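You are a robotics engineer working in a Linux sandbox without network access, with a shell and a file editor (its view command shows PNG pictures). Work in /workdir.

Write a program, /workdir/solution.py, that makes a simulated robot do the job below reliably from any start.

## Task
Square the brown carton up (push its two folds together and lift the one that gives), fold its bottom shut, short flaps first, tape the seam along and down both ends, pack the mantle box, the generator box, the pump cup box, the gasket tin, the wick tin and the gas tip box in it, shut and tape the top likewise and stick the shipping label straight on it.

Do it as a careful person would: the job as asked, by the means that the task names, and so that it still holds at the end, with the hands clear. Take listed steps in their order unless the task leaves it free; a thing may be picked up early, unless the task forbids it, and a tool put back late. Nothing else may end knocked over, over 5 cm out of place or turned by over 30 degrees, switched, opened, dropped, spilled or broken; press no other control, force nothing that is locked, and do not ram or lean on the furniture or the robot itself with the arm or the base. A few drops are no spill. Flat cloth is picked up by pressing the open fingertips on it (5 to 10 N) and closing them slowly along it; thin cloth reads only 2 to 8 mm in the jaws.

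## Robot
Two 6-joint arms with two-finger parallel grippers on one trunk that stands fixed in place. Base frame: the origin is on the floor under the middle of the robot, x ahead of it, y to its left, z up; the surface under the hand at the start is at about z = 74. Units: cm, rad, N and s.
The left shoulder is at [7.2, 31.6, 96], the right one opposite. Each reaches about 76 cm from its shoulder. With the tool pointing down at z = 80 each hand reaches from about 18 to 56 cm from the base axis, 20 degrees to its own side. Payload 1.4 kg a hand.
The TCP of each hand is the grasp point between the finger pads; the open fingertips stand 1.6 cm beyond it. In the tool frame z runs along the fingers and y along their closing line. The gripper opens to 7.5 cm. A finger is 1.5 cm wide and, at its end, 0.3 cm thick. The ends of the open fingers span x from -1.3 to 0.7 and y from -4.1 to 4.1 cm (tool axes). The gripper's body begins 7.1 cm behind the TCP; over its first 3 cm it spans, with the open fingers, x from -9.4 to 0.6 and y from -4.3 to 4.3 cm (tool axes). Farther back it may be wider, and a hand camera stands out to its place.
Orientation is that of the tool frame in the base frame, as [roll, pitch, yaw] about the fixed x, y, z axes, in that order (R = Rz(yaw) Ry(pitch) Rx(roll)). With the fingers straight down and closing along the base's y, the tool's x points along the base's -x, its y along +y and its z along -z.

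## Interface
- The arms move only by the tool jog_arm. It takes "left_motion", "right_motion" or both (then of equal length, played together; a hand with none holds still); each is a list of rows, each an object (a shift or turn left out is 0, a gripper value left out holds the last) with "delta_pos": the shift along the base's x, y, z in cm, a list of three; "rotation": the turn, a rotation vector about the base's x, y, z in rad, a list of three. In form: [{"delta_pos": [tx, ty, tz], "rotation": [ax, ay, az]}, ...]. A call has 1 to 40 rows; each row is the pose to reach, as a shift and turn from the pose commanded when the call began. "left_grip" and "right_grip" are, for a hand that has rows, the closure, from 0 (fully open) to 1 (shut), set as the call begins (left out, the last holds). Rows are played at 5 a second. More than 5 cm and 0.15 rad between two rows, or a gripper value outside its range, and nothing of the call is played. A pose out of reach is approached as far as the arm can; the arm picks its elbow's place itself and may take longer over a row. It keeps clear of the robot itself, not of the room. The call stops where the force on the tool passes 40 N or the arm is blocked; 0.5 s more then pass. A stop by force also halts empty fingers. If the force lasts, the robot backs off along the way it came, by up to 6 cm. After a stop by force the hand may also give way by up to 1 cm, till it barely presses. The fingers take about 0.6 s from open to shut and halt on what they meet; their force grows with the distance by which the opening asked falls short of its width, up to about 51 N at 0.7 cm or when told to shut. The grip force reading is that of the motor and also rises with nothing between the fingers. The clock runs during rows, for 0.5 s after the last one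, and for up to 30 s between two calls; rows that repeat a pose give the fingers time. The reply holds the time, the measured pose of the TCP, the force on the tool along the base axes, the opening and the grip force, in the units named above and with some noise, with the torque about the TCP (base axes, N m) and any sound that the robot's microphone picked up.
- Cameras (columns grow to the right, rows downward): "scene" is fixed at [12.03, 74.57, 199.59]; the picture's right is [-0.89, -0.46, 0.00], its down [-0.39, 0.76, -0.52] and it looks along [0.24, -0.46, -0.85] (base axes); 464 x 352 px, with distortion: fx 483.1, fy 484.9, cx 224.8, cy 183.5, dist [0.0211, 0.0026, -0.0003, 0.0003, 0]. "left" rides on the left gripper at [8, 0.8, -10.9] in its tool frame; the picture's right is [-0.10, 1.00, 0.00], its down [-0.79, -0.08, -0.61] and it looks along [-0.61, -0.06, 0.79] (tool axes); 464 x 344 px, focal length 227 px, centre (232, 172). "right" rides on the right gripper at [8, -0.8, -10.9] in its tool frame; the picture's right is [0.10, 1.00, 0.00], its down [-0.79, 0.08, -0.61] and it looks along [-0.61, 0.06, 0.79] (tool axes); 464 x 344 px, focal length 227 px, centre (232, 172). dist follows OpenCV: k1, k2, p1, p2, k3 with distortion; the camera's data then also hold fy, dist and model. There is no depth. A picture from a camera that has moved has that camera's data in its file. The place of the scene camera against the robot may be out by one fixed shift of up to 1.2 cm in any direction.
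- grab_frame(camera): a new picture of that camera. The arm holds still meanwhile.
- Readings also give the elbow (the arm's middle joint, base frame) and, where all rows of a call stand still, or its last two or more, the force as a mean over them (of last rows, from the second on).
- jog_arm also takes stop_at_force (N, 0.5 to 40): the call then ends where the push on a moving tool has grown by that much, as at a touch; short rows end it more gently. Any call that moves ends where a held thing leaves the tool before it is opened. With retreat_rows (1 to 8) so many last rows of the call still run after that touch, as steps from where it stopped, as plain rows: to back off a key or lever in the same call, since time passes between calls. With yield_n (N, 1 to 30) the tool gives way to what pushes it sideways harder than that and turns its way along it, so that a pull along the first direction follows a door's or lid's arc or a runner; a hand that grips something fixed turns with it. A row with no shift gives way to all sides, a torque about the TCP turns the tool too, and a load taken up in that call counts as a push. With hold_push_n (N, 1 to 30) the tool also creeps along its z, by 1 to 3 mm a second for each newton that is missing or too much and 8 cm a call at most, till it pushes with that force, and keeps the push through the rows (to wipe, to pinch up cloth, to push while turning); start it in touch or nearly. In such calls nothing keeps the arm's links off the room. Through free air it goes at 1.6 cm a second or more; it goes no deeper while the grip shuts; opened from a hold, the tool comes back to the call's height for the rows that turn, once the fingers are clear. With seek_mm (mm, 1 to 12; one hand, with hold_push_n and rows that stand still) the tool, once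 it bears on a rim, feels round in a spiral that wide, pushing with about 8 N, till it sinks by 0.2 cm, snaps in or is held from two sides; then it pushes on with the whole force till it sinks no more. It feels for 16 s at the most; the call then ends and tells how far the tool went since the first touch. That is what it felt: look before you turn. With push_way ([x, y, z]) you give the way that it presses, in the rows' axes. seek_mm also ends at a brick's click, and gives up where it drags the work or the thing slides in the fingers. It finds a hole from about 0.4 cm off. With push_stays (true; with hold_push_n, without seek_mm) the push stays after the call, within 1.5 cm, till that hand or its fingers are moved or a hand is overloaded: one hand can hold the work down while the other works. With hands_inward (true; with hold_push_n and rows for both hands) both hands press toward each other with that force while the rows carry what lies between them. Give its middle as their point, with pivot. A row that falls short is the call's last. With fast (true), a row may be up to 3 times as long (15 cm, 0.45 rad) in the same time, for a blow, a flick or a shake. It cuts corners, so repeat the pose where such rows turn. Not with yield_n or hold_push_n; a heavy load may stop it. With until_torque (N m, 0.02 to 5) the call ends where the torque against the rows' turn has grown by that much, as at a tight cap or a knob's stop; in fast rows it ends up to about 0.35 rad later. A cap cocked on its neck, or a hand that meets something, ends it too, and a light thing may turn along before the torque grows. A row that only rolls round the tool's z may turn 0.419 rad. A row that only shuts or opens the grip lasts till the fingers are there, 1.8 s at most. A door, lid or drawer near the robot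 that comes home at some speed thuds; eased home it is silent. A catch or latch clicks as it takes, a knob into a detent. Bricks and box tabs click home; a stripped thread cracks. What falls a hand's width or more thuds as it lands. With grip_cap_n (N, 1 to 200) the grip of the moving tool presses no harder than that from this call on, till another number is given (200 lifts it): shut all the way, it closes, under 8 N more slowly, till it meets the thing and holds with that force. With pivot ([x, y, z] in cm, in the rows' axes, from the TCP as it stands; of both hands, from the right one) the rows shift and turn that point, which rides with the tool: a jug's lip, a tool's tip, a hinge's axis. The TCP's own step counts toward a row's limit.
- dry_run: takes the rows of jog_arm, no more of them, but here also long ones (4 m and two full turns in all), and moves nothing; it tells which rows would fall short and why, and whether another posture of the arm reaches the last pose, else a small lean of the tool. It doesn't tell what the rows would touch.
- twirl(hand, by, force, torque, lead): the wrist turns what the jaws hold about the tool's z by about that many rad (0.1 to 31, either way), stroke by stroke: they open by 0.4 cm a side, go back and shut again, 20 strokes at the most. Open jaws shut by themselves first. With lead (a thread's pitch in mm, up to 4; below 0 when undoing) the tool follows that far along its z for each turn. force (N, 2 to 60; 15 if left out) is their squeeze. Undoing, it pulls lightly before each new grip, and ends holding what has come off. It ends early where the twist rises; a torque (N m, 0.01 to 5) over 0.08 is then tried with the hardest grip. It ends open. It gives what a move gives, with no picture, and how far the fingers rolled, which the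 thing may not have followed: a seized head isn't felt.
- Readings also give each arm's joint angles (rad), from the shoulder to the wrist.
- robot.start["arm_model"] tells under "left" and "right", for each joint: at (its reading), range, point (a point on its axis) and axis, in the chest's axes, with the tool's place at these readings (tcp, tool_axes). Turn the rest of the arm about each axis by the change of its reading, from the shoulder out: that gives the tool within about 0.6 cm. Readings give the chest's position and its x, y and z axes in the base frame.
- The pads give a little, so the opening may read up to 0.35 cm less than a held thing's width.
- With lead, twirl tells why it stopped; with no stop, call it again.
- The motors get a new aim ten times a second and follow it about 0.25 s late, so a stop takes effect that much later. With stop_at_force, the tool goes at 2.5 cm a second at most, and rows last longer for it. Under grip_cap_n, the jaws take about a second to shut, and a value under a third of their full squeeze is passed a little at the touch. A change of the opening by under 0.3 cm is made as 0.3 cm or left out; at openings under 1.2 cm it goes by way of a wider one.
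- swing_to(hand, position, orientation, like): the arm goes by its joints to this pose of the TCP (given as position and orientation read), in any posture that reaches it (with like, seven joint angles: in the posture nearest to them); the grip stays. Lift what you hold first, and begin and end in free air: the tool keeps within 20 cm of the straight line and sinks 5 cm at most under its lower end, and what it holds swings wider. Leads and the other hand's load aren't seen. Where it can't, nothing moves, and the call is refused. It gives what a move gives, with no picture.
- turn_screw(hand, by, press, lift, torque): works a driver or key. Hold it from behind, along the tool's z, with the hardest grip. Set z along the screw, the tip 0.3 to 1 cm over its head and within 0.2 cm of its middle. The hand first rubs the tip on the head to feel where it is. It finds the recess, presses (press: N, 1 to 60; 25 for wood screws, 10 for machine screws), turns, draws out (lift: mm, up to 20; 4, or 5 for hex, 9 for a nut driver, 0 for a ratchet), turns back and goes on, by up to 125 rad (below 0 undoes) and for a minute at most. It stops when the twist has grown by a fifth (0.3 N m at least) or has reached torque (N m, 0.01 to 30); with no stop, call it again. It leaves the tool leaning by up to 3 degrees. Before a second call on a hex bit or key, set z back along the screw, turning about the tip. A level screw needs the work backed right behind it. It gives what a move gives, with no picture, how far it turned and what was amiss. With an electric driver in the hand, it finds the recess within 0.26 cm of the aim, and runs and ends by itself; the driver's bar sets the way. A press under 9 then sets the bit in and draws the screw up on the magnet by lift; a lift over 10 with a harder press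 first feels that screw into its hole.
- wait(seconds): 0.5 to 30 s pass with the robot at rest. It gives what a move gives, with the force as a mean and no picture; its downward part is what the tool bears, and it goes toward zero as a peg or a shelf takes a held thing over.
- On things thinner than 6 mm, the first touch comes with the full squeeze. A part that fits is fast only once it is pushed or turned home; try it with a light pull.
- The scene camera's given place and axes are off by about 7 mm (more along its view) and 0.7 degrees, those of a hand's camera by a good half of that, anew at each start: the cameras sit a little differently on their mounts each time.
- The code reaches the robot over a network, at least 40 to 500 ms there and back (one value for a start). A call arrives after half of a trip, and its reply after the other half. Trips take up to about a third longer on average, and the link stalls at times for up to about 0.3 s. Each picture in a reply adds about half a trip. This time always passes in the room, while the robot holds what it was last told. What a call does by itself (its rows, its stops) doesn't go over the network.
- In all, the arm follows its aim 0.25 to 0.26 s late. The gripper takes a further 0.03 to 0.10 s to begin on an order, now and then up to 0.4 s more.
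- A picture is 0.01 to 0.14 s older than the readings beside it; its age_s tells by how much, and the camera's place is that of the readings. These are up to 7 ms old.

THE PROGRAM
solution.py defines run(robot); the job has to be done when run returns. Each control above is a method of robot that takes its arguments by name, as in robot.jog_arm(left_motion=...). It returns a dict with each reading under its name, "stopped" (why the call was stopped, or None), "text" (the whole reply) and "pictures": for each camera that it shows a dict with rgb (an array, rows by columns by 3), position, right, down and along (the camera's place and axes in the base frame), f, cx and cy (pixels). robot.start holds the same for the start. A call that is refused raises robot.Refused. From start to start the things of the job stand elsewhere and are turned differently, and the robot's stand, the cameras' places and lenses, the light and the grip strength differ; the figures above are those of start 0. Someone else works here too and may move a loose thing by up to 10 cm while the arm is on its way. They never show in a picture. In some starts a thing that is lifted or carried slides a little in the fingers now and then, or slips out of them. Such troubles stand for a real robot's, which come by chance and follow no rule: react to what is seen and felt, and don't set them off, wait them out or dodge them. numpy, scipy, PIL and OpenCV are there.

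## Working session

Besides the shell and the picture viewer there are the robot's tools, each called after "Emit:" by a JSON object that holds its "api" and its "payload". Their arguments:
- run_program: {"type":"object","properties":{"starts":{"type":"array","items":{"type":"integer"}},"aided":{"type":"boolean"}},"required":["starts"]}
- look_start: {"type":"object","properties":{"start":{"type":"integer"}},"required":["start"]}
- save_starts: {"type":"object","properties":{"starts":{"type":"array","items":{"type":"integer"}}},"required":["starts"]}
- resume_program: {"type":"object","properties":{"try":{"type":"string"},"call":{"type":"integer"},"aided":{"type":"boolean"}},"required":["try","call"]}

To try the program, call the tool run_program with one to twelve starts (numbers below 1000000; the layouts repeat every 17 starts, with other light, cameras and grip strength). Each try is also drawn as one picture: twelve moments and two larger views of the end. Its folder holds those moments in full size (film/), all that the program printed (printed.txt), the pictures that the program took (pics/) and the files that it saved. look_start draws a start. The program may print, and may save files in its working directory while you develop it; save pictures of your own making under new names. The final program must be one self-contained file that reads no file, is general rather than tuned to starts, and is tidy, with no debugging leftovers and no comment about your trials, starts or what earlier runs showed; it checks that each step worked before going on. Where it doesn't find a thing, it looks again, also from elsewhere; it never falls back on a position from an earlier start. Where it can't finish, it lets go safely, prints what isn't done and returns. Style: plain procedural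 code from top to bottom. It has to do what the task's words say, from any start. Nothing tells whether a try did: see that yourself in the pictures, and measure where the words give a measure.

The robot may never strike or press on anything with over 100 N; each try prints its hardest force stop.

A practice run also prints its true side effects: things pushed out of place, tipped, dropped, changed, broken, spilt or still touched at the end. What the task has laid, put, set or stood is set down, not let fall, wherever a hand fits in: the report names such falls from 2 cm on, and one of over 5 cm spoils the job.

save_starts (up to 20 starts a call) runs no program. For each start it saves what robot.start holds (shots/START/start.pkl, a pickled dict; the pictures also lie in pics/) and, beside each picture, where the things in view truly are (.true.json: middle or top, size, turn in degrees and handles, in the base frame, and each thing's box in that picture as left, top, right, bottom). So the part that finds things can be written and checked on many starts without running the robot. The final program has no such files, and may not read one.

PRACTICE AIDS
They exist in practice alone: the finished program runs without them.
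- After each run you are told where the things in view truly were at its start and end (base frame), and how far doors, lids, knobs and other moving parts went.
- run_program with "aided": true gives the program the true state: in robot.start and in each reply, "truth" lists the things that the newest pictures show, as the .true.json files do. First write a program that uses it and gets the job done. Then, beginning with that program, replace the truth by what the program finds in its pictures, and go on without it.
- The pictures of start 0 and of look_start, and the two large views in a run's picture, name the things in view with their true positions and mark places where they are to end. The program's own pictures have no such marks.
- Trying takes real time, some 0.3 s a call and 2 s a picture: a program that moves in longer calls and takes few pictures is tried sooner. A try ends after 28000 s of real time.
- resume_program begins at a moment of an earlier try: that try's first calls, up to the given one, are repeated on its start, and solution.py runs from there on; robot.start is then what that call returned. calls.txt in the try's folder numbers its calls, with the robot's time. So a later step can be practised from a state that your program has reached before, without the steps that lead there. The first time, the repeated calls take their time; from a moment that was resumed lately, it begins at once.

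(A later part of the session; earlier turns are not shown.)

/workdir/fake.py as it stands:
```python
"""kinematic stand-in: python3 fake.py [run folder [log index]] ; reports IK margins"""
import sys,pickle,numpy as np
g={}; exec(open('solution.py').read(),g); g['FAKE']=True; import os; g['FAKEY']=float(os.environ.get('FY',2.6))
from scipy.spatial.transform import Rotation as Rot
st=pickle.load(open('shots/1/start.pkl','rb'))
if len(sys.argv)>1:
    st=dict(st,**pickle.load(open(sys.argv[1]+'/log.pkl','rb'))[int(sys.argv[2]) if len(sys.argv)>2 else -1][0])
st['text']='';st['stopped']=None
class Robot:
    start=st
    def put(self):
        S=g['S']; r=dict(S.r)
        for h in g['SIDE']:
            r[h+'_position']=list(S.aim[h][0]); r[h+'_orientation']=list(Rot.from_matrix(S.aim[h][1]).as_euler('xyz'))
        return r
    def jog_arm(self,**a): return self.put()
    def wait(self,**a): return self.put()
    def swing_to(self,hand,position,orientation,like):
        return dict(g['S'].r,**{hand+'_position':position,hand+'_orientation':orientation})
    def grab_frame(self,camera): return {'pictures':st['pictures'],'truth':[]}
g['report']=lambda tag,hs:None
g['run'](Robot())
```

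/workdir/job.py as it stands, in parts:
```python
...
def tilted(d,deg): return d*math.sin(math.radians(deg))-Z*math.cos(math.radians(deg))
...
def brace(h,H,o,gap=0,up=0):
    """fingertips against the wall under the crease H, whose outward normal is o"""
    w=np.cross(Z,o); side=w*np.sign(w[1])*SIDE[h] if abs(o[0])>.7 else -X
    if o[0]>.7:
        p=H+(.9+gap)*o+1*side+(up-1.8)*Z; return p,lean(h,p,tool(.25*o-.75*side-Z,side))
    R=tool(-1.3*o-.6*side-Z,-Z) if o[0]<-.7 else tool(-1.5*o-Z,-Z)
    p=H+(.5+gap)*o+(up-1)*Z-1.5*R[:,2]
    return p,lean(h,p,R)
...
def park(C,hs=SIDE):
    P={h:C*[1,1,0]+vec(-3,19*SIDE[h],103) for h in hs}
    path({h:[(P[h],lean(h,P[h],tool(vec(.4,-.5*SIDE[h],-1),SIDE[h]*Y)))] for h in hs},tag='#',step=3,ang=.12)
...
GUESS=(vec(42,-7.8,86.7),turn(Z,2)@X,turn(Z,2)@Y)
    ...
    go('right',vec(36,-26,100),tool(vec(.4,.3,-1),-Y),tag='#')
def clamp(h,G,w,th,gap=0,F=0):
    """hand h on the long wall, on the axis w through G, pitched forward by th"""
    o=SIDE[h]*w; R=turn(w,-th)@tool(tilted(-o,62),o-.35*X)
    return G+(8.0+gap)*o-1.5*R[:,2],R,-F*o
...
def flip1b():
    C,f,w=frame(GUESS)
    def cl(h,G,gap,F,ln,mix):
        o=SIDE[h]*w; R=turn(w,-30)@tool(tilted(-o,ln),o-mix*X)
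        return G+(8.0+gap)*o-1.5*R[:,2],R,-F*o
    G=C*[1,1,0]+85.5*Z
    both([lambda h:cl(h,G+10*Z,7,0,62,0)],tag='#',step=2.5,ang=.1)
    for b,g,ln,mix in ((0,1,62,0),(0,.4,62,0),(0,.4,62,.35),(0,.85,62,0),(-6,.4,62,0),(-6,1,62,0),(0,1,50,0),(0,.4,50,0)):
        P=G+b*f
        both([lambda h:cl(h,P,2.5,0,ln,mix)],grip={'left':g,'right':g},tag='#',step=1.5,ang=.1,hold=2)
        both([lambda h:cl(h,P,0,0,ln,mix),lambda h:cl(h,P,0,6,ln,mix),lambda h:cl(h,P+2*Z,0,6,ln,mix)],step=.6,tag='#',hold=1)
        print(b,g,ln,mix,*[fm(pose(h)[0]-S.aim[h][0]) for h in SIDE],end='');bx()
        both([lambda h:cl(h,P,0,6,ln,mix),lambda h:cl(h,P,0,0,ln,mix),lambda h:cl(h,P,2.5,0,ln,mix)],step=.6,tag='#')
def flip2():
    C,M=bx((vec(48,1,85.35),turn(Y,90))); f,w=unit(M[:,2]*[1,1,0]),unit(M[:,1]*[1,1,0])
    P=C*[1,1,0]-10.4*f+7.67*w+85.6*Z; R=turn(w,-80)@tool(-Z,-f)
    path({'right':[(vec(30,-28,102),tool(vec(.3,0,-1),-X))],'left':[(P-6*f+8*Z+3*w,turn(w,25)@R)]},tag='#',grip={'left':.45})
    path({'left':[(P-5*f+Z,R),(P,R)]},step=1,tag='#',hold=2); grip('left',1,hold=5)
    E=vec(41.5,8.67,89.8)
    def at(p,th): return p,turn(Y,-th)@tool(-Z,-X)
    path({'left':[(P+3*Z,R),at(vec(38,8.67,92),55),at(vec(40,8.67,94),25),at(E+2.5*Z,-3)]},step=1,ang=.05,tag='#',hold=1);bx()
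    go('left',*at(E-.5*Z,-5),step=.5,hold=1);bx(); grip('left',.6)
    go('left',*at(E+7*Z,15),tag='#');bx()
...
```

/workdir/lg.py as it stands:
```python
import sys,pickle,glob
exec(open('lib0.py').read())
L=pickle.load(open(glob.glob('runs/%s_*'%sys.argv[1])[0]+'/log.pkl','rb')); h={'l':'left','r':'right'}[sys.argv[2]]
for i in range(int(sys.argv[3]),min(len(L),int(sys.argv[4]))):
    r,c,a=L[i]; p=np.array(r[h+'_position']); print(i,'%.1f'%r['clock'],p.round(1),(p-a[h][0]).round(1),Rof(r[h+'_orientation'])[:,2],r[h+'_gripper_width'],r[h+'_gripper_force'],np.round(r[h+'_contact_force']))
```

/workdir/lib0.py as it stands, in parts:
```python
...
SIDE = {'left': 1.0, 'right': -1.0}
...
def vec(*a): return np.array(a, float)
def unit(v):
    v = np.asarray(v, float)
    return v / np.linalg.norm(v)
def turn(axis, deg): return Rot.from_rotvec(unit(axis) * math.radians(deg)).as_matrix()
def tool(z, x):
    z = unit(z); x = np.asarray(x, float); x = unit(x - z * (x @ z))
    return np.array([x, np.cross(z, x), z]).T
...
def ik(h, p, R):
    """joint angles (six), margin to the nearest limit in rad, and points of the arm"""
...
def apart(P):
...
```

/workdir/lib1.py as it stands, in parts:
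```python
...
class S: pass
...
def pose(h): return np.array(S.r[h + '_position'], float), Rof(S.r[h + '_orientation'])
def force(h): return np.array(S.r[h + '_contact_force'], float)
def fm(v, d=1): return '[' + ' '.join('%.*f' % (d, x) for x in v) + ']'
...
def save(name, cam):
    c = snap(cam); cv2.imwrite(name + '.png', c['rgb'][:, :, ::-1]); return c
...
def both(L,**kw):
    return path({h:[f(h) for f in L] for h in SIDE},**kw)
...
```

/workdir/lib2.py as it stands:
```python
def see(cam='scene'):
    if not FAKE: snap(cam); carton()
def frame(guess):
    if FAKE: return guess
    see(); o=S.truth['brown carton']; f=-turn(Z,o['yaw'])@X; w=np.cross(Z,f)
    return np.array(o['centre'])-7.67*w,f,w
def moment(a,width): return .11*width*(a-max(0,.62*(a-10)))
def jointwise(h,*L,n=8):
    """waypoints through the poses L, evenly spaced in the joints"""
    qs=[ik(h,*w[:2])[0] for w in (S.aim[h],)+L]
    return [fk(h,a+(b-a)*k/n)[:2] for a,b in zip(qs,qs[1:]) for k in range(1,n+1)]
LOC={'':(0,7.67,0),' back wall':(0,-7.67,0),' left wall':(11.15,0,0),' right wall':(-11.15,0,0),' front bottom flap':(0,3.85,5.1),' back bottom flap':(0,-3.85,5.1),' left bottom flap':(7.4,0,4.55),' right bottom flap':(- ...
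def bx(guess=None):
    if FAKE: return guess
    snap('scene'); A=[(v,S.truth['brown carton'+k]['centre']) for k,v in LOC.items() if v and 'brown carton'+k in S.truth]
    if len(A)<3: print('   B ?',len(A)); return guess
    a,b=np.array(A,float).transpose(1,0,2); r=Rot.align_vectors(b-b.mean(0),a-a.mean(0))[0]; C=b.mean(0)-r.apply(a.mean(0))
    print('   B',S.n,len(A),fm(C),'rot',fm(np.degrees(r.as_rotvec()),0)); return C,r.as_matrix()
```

```bash
cd /workdir; python3 - <<'E'
import cv2,glob,numpy as np
f=sorted(glob.glob('runs/092_start1/pics/*scene.png'))[2:6]
a=np.hstack([cv2.resize(cv2.imread(x)[50:210,220:370],None,fx=3.2,fy=3.2,interpolation=cv2.INTER_CUBIC) for x in f[:3]])
cv2.imwrite('v/a.png',a)
E
python3 lg.py 092 l 0 8; python3 lg.py 092 r 0 8
```

```text
0 434.9 [43.1 12.8 96. ] [ 0.2 -0.3 -0.1] [ 0.2  -0.89 -0.41] 4.54 0.1 [7. 1. 1.]
1 437.7 [42.6  8.3 85.7] [-0.2 -0.2 -0.4] [ 0.19 -0.9  -0.4 ] 0.0 31.9 [-1.  1.  2.]
2 441.3 [42.9  5.8 88. ] [ 0.2 -0.3 -0.1] [ 0.21 -0.89 -0.4 ] 0.0 30.9 [-0.  6. -4.]
3 445.0 [43.   8.3 85.9] [ 0.2 -0.2 -0.2] [ 0.21 -0.89 -0.41] 0.0 31.4 [ 4. -1. -3.]
4 446.7 [42.7  8.4 85.9] [-0.1 -0.2 -0.2] [ 0.2  -0.89 -0.4 ] 4.47 0.0 [ 3. -1. -2.]
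5 450.2 [42.9  5.8 87.9] [ 0.2 -0.3 -0.2] [ 0.2  -0.89 -0.4 ] 4.47 0.0 [-1.  6. -3.]
6 453.9 [42.9  8.3 85.9] [ 0.1 -0.2 -0.2] [ 0.2  -0.89 -0.4 ] 4.47 0.1 [ 2. -2. -4.]
7 456.4 [43.   8.3 85.9] [ 0.3 -0.3 -0.2] [ 0.21 -0.89 -0.4 ] 4.47 0.1 [-2.  0.  0.]
0 434.9 [ 42.  -19.6  96.1] [ 0.2 -0.1  0. ] [ 0.27  0.87 -0.41] 4.48 0.0 [ 7. -1.  1.]
1 437.7 [ 42.1 -15.2  86.1] [ 0.2 -0.1 -0. ] [ 0.26  0.87 -0.41] 0.0 41.8 [ 1. -2.  2.]
2 441.3 [ 42.3 -12.6  88.2] [ 0.3 -0.   0.1] [ 0.26  0.87 -0.41] 0.0 42.2 [ 0. -6. -4.]
3 445.0 [ 42.5 -15.1  86.2] [ 0.6 -0.   0.1] [ 0.27  0.87 -0.41] 0.0 42.5 [ 2.  2. -3.]
4 446.7 [ 42.5 -15.1  86.3] [ 0.5 -0.1  0.2] [ 0.27  0.88 -0.4 ] 4.55 0.1 [ 0.  1. -2.]
5 450.2 [ 42.3 -12.7  88. ] [ 0.2 -0.1 -0.1] [ 0.26  0.87 -0.41] 4.55 0.0 [ 0. -7. -2.]
6 453.9 [ 42.3 -15.1  86.1] [ 0.4 -0.  -0. ] [ 0.27  0.87 -0.41] 4.55 0.0 [-1.  1. -3.]
7 456.4 [ 42.3 -15.2  86. ] [ 0.4 -0.1 -0.1] [ 0.26  0.87 -0.41] 4.55 0.0 [-4.  1.  1.]
```

View /workdir/v/a.png

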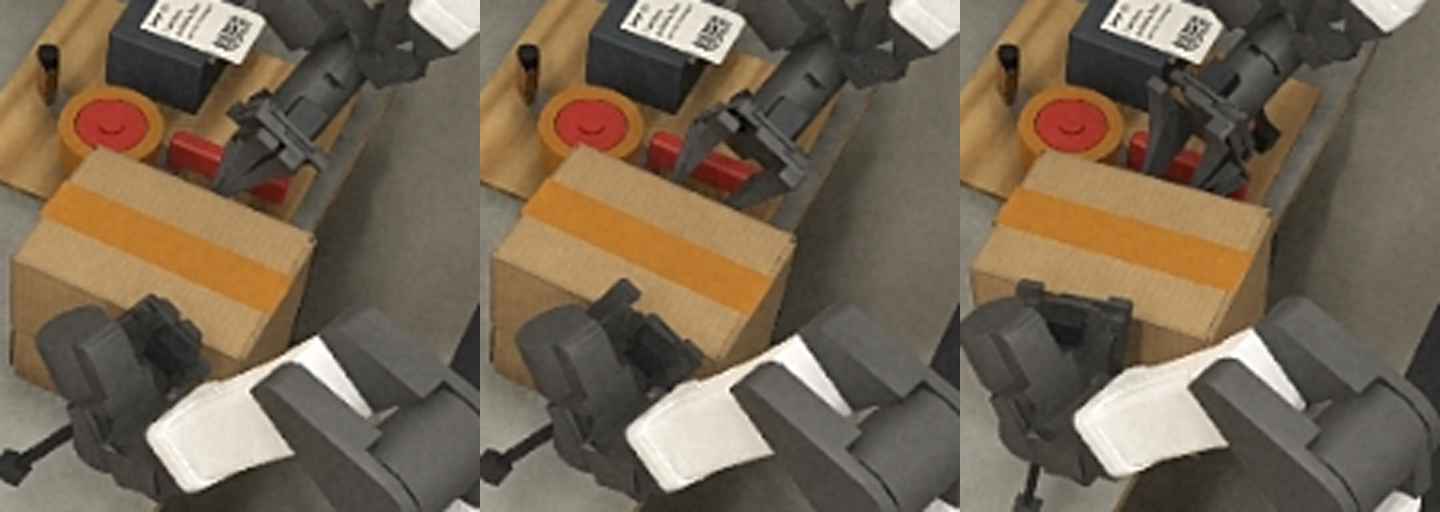

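```bash
cd /workdir; python3 - <<'E'
s=open('job.py').read()
i=s.index('    for b,g,ln,mix in'); j=s.index('def flip2')
s=s[:i]+"""    for th,g,ln in ((30,.4,62),(60,.4,62),(60,1,62),(45,1,78)):
        TH[0]=th; P=G+1*Z; mix=0 if ln<70 else .2
        both([lambda h:cl(h,P,2.5,0,ln,mix)],grip={'left':g,'right':g},tag='#',step=1.5,ang=.1,hold=2)
        both([lambda h:cl(h,P,0,0,ln,mix),lambda h:cl(h,P,0,6,ln,mix)],step=.6,tag='#',hold=1); print(th,g,ln)
        for z in (-1,-2.5,0,2,0):
            both([lambda h:cl(h,P+z*Z,0,6,ln,mix)],step=.5,tag='#',hold=2)
            print(z,*[fm(pose(h)[0]-S.aim[h][0])+fm(force(h),0) for h in SIDE],end='' if z==2 else '\\n')
            if z==2: bx()
        save('e%d'%th,'right')
        both([lambda h:cl(h,P,0,0,ln,mix),lambda h:cl(h,P,2.5,0,ln,mix)],step=.6,tag='#')
"""+s[j:]
s=s.replace("R=turn(w,-30)@tool(tilted(-o,ln),o-mix*X)","R=turn(w,-TH[0])@tool(tilted(-o,ln),o-mix*X)").replace("    def cl(h,G,gap,F,ln,mix):","    TH=[30]\n    def cl(h,G,gap,F,ln,mix):")
open('job.py','w').write(s)
E
python3 mk.py runs/085_start1 flip1 flip1b | grep -v CLOSE
```

```text
-- flip1b 216
MARGIN -0.08 right # 216 [42.2 -24.1 96.1] [-0.22 0.22 1.92 0.99 0.42 -2.14]
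MARGIN -0.03 right # 217 [42.2 -23.5 94.8] [-0.20 0.22 1.98 0.90 0.42 -2.09]
resume call 216
```

Emit:
{"api": "resume_program", "payload": {"try": "runs/085_start1", "call": 216, "aided": true}}

```text
start 1: the program ran to its end; ended at 506 s after 42 calls; force stops 0; side effects: none; picture: runs/093_start1/film.png
truly, at the start (base frame, cm): brown carton middle [51.4, 10.1, 74.2], turned -88.0 degrees; mantle box middle [43.4, 39.2, 76.7], turned 67.0 degrees; brown carton inside top [46.9, 9.9, 81.8], turned -88.0 degrees; generator box middle [63.7, 32.1, 76.4], turned 68.0 degrees; pump cup box middle [47.1, 49.1, 76.6], turned 72.0 degrees; gasket tin middle [53.0, 35.1, 76.4], turned 67.0 degrees; wick tin middle [56.9, 45.4, 76.8], turned 72.0 degrees; gas tip box middle [67.6, 42.4, 76.5], turned 72.0 degrees; shipping label middle [54.4, -39.9, 82.7], turned -89.0 degrees; brown carton back bottom flap middle [43.0, -5.2, 75.1], turned to 0.0 degrees (shut 90.0, open 0.0); brown carton front bottom flap middle [42.5, 9.8, 74.2], turned to 0.0 degrees (shut 90.0, open 0.0); brown carton left bottom flap middle [42.8, 13.3, 74.8], turned to 0.0 degrees (shut 90.0, open 0.0); brown carton back wall middle [51.9, -4.9, 75.1], turned to 178.0 degrees (shut 90.0, open 0.0); brown carton left wall middle [51.3, 13.6, 74.8], turned to 2.0 degrees (shut 90.0, open 0.0); brown carton back top flap middle [60.7, -4.7, 75.1], turned to 0.0 degrees (shut 90.0, open 0.0); red tape gun middle [53.5, -24.4, 78.1], turned 1.0 degrees
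truly, at the end (base frame, cm): brown carton middle [42.5, 4.3, 86.6], turned 180.0 degrees; mantle box middle [43.4, 39.2, 76.7], turned 67.0 degrees; brown carton inside top [42.4, -3.4, 91.1], turned 180.0 degrees; generator box middle [63.7, 32.1, 76.4], turned 68.0 degrees; pump cup box middle [47.1, 49.1, 76.6], turned 72.0 degrees; gasket tin middle [53.0, 35.1, 76.4], turned 67.0 degrees; wick tin middle [56.9, 45.4, 76.8], turned 72.0 degrees; gas tip box middle [67.6, 42.4, 76.5], turned 72.0 degrees; shipping label middle [54.4, -39.9, 82.7], turned -89.0 degrees; brown carton back wall middle [42.3, -11.1, 86.6], turned to 90.5 degrees (shut 90.0, open 0.0); brown carton front bottom flap middle [42.4, 0.4, 91.7], turned to 90.3 degrees (shut 90.0, open 0.0); brown carton back bottom flap middle [42.3, -7.3, 91.7], turned to 90.0 degrees (shut 90.0, open 0.0); brown carton back top flap middle [42.3, -10.8, 77.8], turned to 4.3 degrees (shut 90.0, open 0.0); brown carton front top flap middle [42.5, 4.2, 77.8], turned to 0.3 degrees (shut 90.0, open 0.0); brown carton right bottom flap middle [35.0, -3.4, 91.3], turned to 90.0 degrees (shut 90.0, open 0.0); brown carton left bottom flap middle [49.8, -3.4, 91.1], turned to 93.9 degrees (shut 90.0, open 0.0)
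truly, parts that move: brown carton back bottom flap turns from 90 (shut) to 0 (open) degrees: 0 at the start, 0 to 90.4 on the way, 90 at the end; brown carton front bottom flap turns from 90 (shut) to 0 (open) degrees: 0 at the start, 0 to 90.4 on the way, 90.3 at the end; brown carton left bottom flap turns from 90 (shut) to 0 (open) degrees: 0 at the start, 0 to 94 on the way, 93.9 at the end; brown carton back wall turns from 90 (shut) to 0 (open) degrees: 178 at the start, 90.5 to 178 on the way, 90.5 at the end; brown carton left wall turns from 90 (shut) to 0 (open) degrees: 2 at the start, 2 to 89.5 on the way, 89.5 at the end; brown carton back top flap turns from 90 (shut) to 0 (open) degrees: 0 at the start, 0 to 5.5 on the way, 4.3 at the end; brown carton right bottom flap turns from 90 (shut) to 0 (open) degrees: 91.6 at the start, 90 to 91.6 on the way, 90 at the end; brown carton front top flap turns from 90 (shut) to 0 (open) degrees: 0.6 at the start, 0.3 to 0.6 on the way, 0.3 at the end
-- flip1b 216
   T 217 bbf=90 lbf=94 lw=90 fbf=90 rbf=92 btf=5 | carton [43.0 4.4 86.6] y178 t90
30 0.4 62
-1 [-0.1 -0.3 -0.3][2 8 2] [0.1 -0.1 -0.1][1 -8 2]
-2.5 [-0.1 -0.3 -0.3][1 8 3] [0.1 -0.1 -0.2][0 -8 2]
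0 [0.1 -0.3 -0.2][1 7 -2] [0.1 -0.1 -0.2][-0 -6 -2]
2 [0.1 -0.3 -0.2][-1 7 -4] [0.1 -0.1 -0.2][0 -6 -3]   B 225 6 [42.6 -3.5 86.7] rot [1 0 -2]
0 [0.0 -0.3 -0.2][1 7 2] [0.1 -0.1 -0.3][-0 -7 1]
60 0.4 62
-1 [0.5 -0.3 0.7][-3 9 5] [0.8 -0.1 0.9][-2 -9 6]
-2.5 [1.0 -0.5 2.2][-3 10 7] [1.5 -0.2 2.3][-4 -10 8]
0 [-0.0 -0.5 0.0][2 5 -3] [0.5 -0.2 -0.1][3 -6 -4]
2 [-0.2 -0.5 -0.2][2 6 -3] [0.3 -0.2 -0.4][1 -6 -4]   B 235 6 [42.7 -3.7 88.4] rot [1 1 -1]
0 [-0.1 -0.5 -0.1][-1 8 3] [0.4 -0.2 -0.2][-1 -8 4]
60 1 62
-1 [0.5 -0.4 0.8][-3 9 4] [0.7 -0.1 0.7][-3 -9 5]
-2.5 [1.0 -0.5 2.2][-3 10 6] [1.5 -0.2 2.1][-4 -8 6]
0 [-0.0 -0.5 -0.1][2 5 -2] [0.4 -0.2 -0.2][2 -5 -4]
2 [-0.0 -0.6 0.2][0 6 1] [0.1 -0.2 -0.7][0 -5 -4]   B 245 6 [42.7 -3.6 88.5] rot [3 2 -1]
0 [-0.1 -0.5 0.0][-1 6 4] [0.3 -0.2 -0.3][-1 -8 3]
45 1 78
-1 [-0.0 -0.8 0.9][-3 7 5] [0.6 0.2 1.4][-3 -7 10]
-2.5 [0.2 -0.9 2.1][-4 7 7] [0.8 0.1 1.9][-2 -6 7]
0 [-0.5 -0.8 -0.0][2 4 -3] [0.2 0.1 -0.2][3 -5 -4]
2 [-0.5 -0.8 -0.2][-0 5 -3] [0.1 0.1 -0.2][0 -4 -3]   B 255 6 [42.3 -3.5 88.8] rot [-0 3 0]
0 [-0.7 -0.8 -0.1][-0 5 2] [0.1 0.1 -0.3][1 -6 2]
```

```bash
cd /workdir
cat > an13.py <<'E'
exec(open('lib0.py').read())
def cl(h,G,ph,roll,el=.12):
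    o=SIDE[h]*Y; z=unit(-o*math.cos(math.radians(ph))+X*math.sin(math.radians(ph))-el*Z)
    R=tool(z,turn(Y,roll)@X); return G+8*o-1.5*z,R
for ph in (15,22,30,38):
  for y in (-4,0,4):
    print(ph,y,[' '.join('%5.2f'%ik(h,*cl(h,vec(x,y,z),ph,r))[1] for h in SIDE) for x,z,r in ((35,88,0),(38,88,0),(38,97,45),(47,92.5,50))], '%.1f'%apart({h:cl(h,vec(35,y,88),ph,0) for h in SIDE})[0])
E
python3 an13.py
```

```text
15 -4 ['-0.25 -0.11', '-0.11  0.04', ' 0.41  0.32', ' 0.52  0.30'] 5.0
15 0 ['-0.25 -0.25', '-0.09 -0.09', ' 0.38  0.38', ' 0.41  0.41'] 5.0
15 4 ['-0.11 -0.25', ' 0.04 -0.11', ' 0.32  0.41', ' 0.30  0.52'] 5.0
22 -4 ['-0.36 -0.41', '-0.21 -0.21', ' 0.36  0.29', ' 0.50  0.45'] 5.8
22 0 ['-0.42 -0.42', '-0.25 -0.25', ' 0.31  0.31', ' 0.52  0.52'] 5.8
22 4 ['-0.41 -0.36', '-0.21 -0.21', ' 0.29  0.36', ' 0.45  0.50'] 5.8
30 -4 ['-0.43 -0.64', '-0.30 -0.41', ' 0.32  0.22', ' 0.44  0.46'] 6.9
30 0 ['-0.56 -0.56', '-0.38 -0.38', ' 0.26  0.26', ' 0.44  0.44'] 6.9
30 4 ['-0.64 -0.43', '-0.41 -0.30', ' 0.22  0.32', ' 0.46  0.44'] 6.9
38 -4 ['-0.46 -0.80', '-0.33 -0.55', ' 0.30  0.18', ' 0.40  0.39'] 6.6
38 0 ['-0.63 -0.63', '-0.45 -0.45', ' 0.23  0.23', ' 0.39  0.39'] 6.6
38 4 ['-0.80 -0.46', '-0.55 -0.33', ' 0.18  0.30', ' 0.39  0.40'] 6.6
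```

```bash
cd /workdir; cat > an13.py <<'E'
exec(open('lib0.py').read())
def cl(h,G,ph,roll,el=.17):
    o=SIDE[h]*Y; z=unit(-o*math.cos(math.radians(ph))+X*math.sin(math.radians(ph))-el*Z)
    R=tool(z,turn(Y,roll)@X); return G+8*o-1.5*z,R
for ph in (0,4,8,12):
  for y in (-4,0,4):
    print(ph,y,[' '.join('%5.2f'%ik(h,*cl(h,vec(x,y,z),ph,r))[1] for h in SIDE) for x,z,r in ((36,88,0),(39,88,0),(42,88,0),(39,88,15),(39,97,45),(47,92.5,60))], ik('left',*cl('left',vec(39,y,88),ph,0))[0])
E
python3 an13.py
```

```text
0 -4 [' 0.00 -1.05', '-0.04 -1.06', '-0.09 -1.06', ' 0.22 -0.76', ' 0.29 -0.18', ' 0.24  0.08'] [ 0.28  0.53  2.52 -0.92  0.32 -2.1 ]
0 0 ['-0.32 -0.32', '-0.37 -0.37', '-0.42 -0.42', '-0.09 -0.09', ' 0.19  0.19', ' 0.17  0.17'] [ 0.14  0.46  2.5  -0.51  0.22 -2.43]
0 4 ['-1.05  0.00', '-1.06 -0.04', '-1.06 -0.09', '-0.76  0.22', '-0.18  0.29', ' 0.08  0.24'] [ 0.    0.48  2.3   0.33  0.17 -3.12]
4 -4 [' 0.10 -0.60', ' 0.07 -0.61', ' 0.04 -0.62', ' 0.33 -0.32', ' 0.37  0.16', ' 0.31  0.16'] [ 0.3   0.54  2.59 -1.12  0.4  -1.99]
4 0 ['-0.10 -0.10', '-0.14 -0.14', '-0.17 -0.17', ' 0.13  0.13', ' 0.26  0.26', ' 0.23  0.23'] [ 0.16  0.48  2.6  -0.87  0.29 -2.2 ]
4 4 ['-0.60  0.10', '-0.61  0.07', '-0.62  0.04', '-0.32  0.33', ' 0.16  0.37', ' 0.16  0.31'] [ 0.02  0.42  2.5  -0.25  0.19 -2.67]
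8 -4 [' 0.14 -0.28', ' 0.15 -0.30', ' 0.12 -0.31', ' 0.33 -0.02', ' 0.46  0.21', ' 0.39  0.21'] [ 0.33  0.56  2.64 -1.26  0.49 -1.91]
8 0 [' 0.03  0.03', ' 0.00  0.00', '-0.02 -0.02', ' 0.27  0.27', ' 0.33  0.33', ' 0.29  0.29'] [ 0.19  0.51  2.66 -1.11  0.36 -2.06]
8 4 ['-0.28  0.14', '-0.30  0.15', '-0.31  0.12', '-0.02  0.33', ' 0.21  0.46', ' 0.21  0.39'] [ 0.03  0.42  2.63 -0.71  0.24 -2.36]
12 -4 [' 0.03 -0.09', ' 0.16 -0.10', ' 0.18 -0.11', ' 0.22  0.18', ' 0.52  0.28', ' 0.47  0.27'] [ 0.36  0.58  2.68 -1.38  0.59 -1.86]
12 0 [' 0.12  0.12', ' 0.10  0.10', ' 0.08  0.08', ' 0.31  0.31', ' 0.42  0.42', ' 0.37  0.37'] [ 0.21  0.53  2.72 -1.29  0.45 -1.96]
12 4 ['-0.09  0.03', '-0.10  0.16', '-0.11  0.18', ' 0.18  0.22', ' 0.28  0.52', ' 0.27  0.47'] [ 0.06  0.46  2.72 -1.03  0.31 -2.16]
```

```bash
cd /workdir; grep -A8 -e "-- slide" runs/080_start1/printed.txt | cut -c1-150; grep -A5 -e "-- slide" runs/072_start1/printed.txt | cut -c1-150;  python3 lg.py 080 l 0 6; python3 lg.py 080 r 0 6
```

```text
-- slide 116
   T 117 fbf=48 bbf=48 rbf=88 lbf=95 lw=89 | carton [48.2 1.2 86.6] y-170 t90
   T 118 fbf=48 bbf=48 rbf=88 lbf=95 lw=89 | carton [48.2 1.2 86.6] y-170 t90
   T 121 fbf=48 bbf=48 rbf=88 lbf=94 | carton [43.0 -0.3 86.6] y-178 t90
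   T 125 fbf=48 bbf=48 rbf=88 lbf=94 | carton [42.3 -0.1 86.6] y-179 t90
-- take_gun 125
   T 127 bbf=48 fbf=48 lbf=94 lw=89 | carton [42.3 -0.1 86.6] y-179 t90
130 grip r p[48.9 -26.7 78.0] e[-0.1 -0.0 -0.1] a[0 0 1] F[-4 -1 1] w2.18  
131  r p[48.5 -26.9 80.7] e[-0.5 -0.1 -0.4] a[-0 1 0] F[1 1 -7] w2.18  
-- slide 116
   T 117 fbf=48 bbf=48 rbf=88 lbf=95 lw=89 | carton [48.2 1.2 86.6] y-170 t90
   T 118 fbf=48 bbf=48 rbf=88 lbf=95 lw=89 | carton [48.2 1.2 86.6] y-170 t90
   T 123 fbf=48 bbf=48 rbf=88 lbf=94 | carton [46.0 0.1 86.6] y-178 t90
-- take_gun 123
   T 124 fbf=48 bbf=48 rbf=88 lbf=94 | carton [46.0 0.1 86.6] y-178 t90
0 244.5 [47.5  5.  90.7] [-0.  -0.3 -0.2] [ 0.14 -0.82 -0.55] 7.48 0.1 [ 2. -0.  3.]
1 250.4 [41.3  1.4 90.8] [ 0.6 -0.2 -0. ] [ 0.05 -0.83 -0.55] 7.48 0.7 [ 1.  4. -1.]
2 252.5 [39.9  1.6 90.8] [ 0.5 -0.2 -0.1] [ 0.04 -0.83 -0.55] 7.48 0.6 [5. 3. 1.]
3 256.4 [39.5  6.5 99.6] [ 0.2 -0.2 -0.2] [ 0.03 -0.83 -0.55] 7.48 0.2 [-0. -1. -3.]
4 258.3 [ 37.  11. 103.] [ 0.2 -0.4  0. ] [ 0.34 -0.43 -0.83] 7.48 0.0 [ 4. -2.  3.]
5 263.7 [ 36.9  11.  103. ] [ 0.2 -0.4  0. ] [ 0.34 -0.43 -0.83] 7.48 0.0 [ 2. -1.  1.]
0 244.5 [ 51.5 -18.   90.8] [-0.1 -0.  -0. ] [-0.09  0.84 -0.54] 7.5 0.0 [-10.   1.  -1.]
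1 250.4 [ 41.3 -17.3  90.7] [ 0.  -0.2 -0.1] [-0.03  0.83 -0.56] 7.5 0.1 [ 5. -4. -0.]
2 252.5 [ 40.  -17.2  90.7] [-0.  -0.2 -0.1] [-0.03  0.83 -0.56] 7.5 0.1 [ 4. -6.  0.]
3 256.4 [ 40.2 -22.1  99.6] [-0.  -0.1 -0.2] [ 0.02  0.84 -0.54] 7.5 0.1 [ 4. -1. -1.]
4 258.3 [ 36.6 -26.7 103. ] [-0.1 -0.   0. ] [ 0.34  0.43 -0.84] 7.5 0.1 [ 4. -2.  4.]
5 263.7 [ 44.  -28.   95.8] [-0.   0.  -0.2] [ 0.33  0.   -0.95] 7.5 0.0 [-7.  0. -3.]
```

```bash
cd /workdir; python3 - <<'E'
s=open('job.py').read()
i=s.index('def clamp('); j=s.index('def flip2')
s=s[:i]+'''def shift(C,w,C2,w2):
    def at(C,w,gap=0,up=0,F=0): return lambda h:brace(h,C+7.6*SIDE[h]*w,SIDE[h]*w,gap,up)+(-F*SIDE[h]*w,)
    both([at(C,w,4,9),at(C,w,2.5)],tag='#',grip={'left':0,'right':0},step=2)
    both([at(C,w),at(C,w,F=3),at(C2,w2,F=3)],step=.6,ang=.04,tag='#',hold=2)
    both([at(C2,w2),at(C2,w2,3)],step=1,tag='#')
def clamp(h,G,roll,gap=0,F=0):
    o=SIDE[h]*Y; z=unit(-o+.24*X-.165*Z)
    return G+(8.0+gap)*o-1.5*z,tool(z,turn(Y,roll)@X),-F*o
def flip1():
    C,f,w=frame(GUESS); C[2]=90; y=0
    shift(C,w,vec(C[0],y,90),Y)
    C,f,w=frame((vec(42.3,0,86.6),X,Y)); G=vec(C[0]-6.5,C[1],87.4)
    both([lambda h:clamp(h,G+2*Z,25,4),lambda h:clamp(h,G,20,2.5)],grip={'left':1,'right':1},tag='#',step=2,ang=.1)
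    both([lambda h:clamp(h,G,20),lambda h:clamp(h,G,20,0,5)],step=.6,tag='#',hold=2)
    for x,z,r in ((37,92,40),(39,97,75),(41,97,105),(45,95,110),(48,91.2,112)):
        both([lambda h:clamp(h,vec(x,y,z),r,0,5)],step=.7,ang=.05,tag='#',hold=1);bx()
    G=vec(48,y,91.2)
    both([lambda h:clamp(h,G,112),lambda h:clamp(h,G,112,3),lambda h:clamp(h,G+6*Z,112,8)],step=1,tag='#');park(vec(40,y,0))
'''+s[j:].replace('flip1b,','')
open('job.py','w').write(s)
E
python3 mk.py runs/084_start1 inspect
```

```text
-- flip1 197
CLOSE 1.7 pair 44 call 204 row 10/12 [40.1 8.6 97.4] [40.4 -8.7 97.5]
CLOSE 1.3 pair 44 call 205 row 6/8 [44.1 8.5 95.4] [44.4 -8.5 95.5]
CLOSE 1.1 pair 44 call 206 row 6/8 [47.1 8.4 91.5] [47.3 -8.4 91.6]
CLOSE 1.9 pair 44 call 207 row 0/14 [47.3 8.8 91.4] [47.6 -8.8 91.5]
-- flip2 209
resume call 197
```

Emit:
{"api": "resume_program", "payload": {"try": "runs/084_start1", "call": 197, "aided": true}}

```text
start 1: the program ran to its end; ended at 465 s after 30 calls; force stops 0; side effects: none; picture: runs/094_start1/film.png
truly, at the start (base frame, cm): brown carton middle [51.4, 10.1, 74.2], turned -88.0 degrees; mantle box middle [43.4, 39.2, 76.7], turned 67.0 degrees; brown carton inside top [46.9, 9.9, 81.8], turned -88.0 degrees; generator box middle [63.7, 32.1, 76.4], turned 68.0 degrees; pump cup box middle [47.1, 49.1, 76.6], turned 72.0 degrees; gasket tin middle [53.0, 35.1, 76.4], turned 67.0 degrees; wick tin middle [56.9, 45.4, 76.8], turned 72.0 degrees; gas tip box middle [67.6, 42.4, 76.5], turned 72.0 degrees; shipping label middle [54.4, -39.9, 82.7], turned -89.0 degrees; brown carton back bottom flap middle [43.0, -5.2, 75.1], turned to 0.0 degrees (shut 90.0, open 0.0); brown carton front bottom flap middle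 [42.5, 9.8, 74.2], turned to 0.0 degrees (shut 90.0, open 0.0); brown carton left bottom flap middle [42.8, 13.3, 74.8], turned to 0.0 degrees (shut 90.0, open 0.0); brown carton back wall middle [51.9, -4.9, 75.1], turned to 178.0 degrees (shut 90.0, open 0.0); brown carton left wall middle [51.3, 13.6, 74.8], turned to 2.0 degrees (shut 90.0, open 0.0); brown carton back top flap middle [60.7, -4.7, 75.1], turned to 0.0 degrees (shut 90.0, open 0.0); red tape gun middle [53.5, -24.4, 78.1], turned 1.0 degrees
truly, at the end (base frame, cm): brown carton middle [61.3, 2.3, 85.4], turned -108.0 degrees; mantle box middle [43.4, 39.2, 76.7], turned 67.0 degrees; brown carton inside top [63.1, -6.4, 85.3], turned -108.0 degrees; generator box middle [63.7, 32.1, 76.4], turned 68.0 degrees; pump cup box middle [47.1, 49.1, 76.6], turned 72.0 degrees; gasket tin middle [53.0, 35.1, 76.4], turned 67.0 degrees; wick tin middle [56.9, 45.4, 76.8], turned 72.0 degrees; gas tip box middle [67.6, 42.4, 76.5], turned 72.0 degrees; shipping label middle [54.4, -39.9, 82.7], turned -89.0 degrees; brown carton right top flap middle [50.8, -2.5, 96.4], turned to 1.5 degrees (shut 90.0, open 0.0); brown carton front top flap middle [52.8, 5.0, 85.4], turned to 0.6 degrees (shut 90.0, open 0.0); brown carton right wall middle [58.9, -5.1, 96.5], turned to 89.5 degrees (shut 90.0, open 0.0); brown carton back top flap middle [48.1, -9.6, 85.3], turned to -0.2 degrees (shut 90.0, open 0.0); brown carton left top flap middle [50.8, -2.4, 74.3], turned to 1.2 degrees (shut 90.0, open 0.0); brown carton right bottom flap middle [63.3, -6.5, 92.7], turned to 90.7 degrees (shut 90.0, open 0.0); brown carton back wall middle [56.5, -12.4, 85.3], turned to 90.5 degrees (shut 90.0, open 0.0)
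truly, parts that move: brown carton back bottom flap turns from 90 (shut) to 0 (open) degrees: 0 at the start, 0 to 90.3 on the way, 90.1 at the end; brown carton front bottom flap turns from 90 (shut) to 0 (open) degrees: 0 at the start, 0 to 90.5 on the way, 90.4 at the end; brown carton left bottom flap turns from 90 (shut) to 0 (open) degrees: 0 at the start, 0 to 94.4 on the way, 94.3 at the end; brown carton back wall turns from 90 (shut) to 0 (open) degrees: 178 at the start, 90.5 to 178 on the way, 90.5 at the end; brown carton left wall turns from 90 (shut) to 0 (open) degrees: 2 at the start, 2 to 2 on the way, 2 at the end; brown carton back top flap turns from 90 (shut) to 0 (open) degrees: 0 at the start, -0.9 to 0 on the way, -0.2 at the end; brown carton right bottom flap turns from 90 (shut) to 0 (open) degrees: 92.5 at the start, 90.7 to 92.5 on the way, 90.7 at the end; brown carton right wall turns from 90 (shut) to 0 (open) degrees: 89.5 at the start, 89.5 to 89.5 on the way, 89.5 at the end
-- flip1 197
   T 198 bbf=90 rbf=92 fbf=90 lbf=94 | carton [43.0 0.2 86.6] y179 t90
   T 202 bbf=90 fbf=90 lbf=94 rbf=92 | carton [43.1 7.4 86.6] y179 t90
   B 206 6 [42.8 -0.0 89.3] rot [0 18 2]
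   B 208 6 [38.6 -0.2 90.1] rot [-6 75 6]
   B 210 6 [40.4 -0.4 89.8] rot [-7 79 6]
   B 212 6 [44.0 -0.3 88.0] rot [-7 81 5]
   B 214 6 [45.8 -0.2 85.5] rot [-6 92 6]
-- flip2 216
   B 217 5 [46.1 -0.1 85.3] rot [-6 90 7]
219 # l p[28.9 6.7 90.5] e[-5.7 0.8 4.9] a[-2 15 -0] F[0 0 3] w4.14  left hand out of reach, approached as far as the arm can: row 4 (row 4: the arm would meet the robot's body; short by 0.8 cm and 0.052 rad)
220 grip l p[28.9 6.8 90.5] e[0.0 0.0 0.0] a[-0 -0 0] F[2 -1 1] w0.00  
221 # l p[28.9 6.8 90.5] e[-12.6 -1.9 -1.8] a[5 -68 7] F[-1 1 1] w0.00  left hand out of reach, approached as far as the arm can: row 1 (row 1: the arm would meet the robot's body; short by 1.2 cm and 0.052 rad)
   B 222 4 [46.0 -0.1 85.3] rot [-6 90 6]
223  l p[41.2 8.6 91.3] e[-0.3 -0.1 2.0] a[-1 -1 -1] F[-8 3 7] w0.00  
   B 224 4 [57.5 -3.7 85.8] rot [13 85 -16]
225 grip l p[41.5 8.6 91.0] e[-0.0 -0.0 1.7] a[-1 -2 -1] F[-5 2 6] w3.00  
   B 227 4 [58.9 -5.0 85.3] rot [14 89 -14]
```

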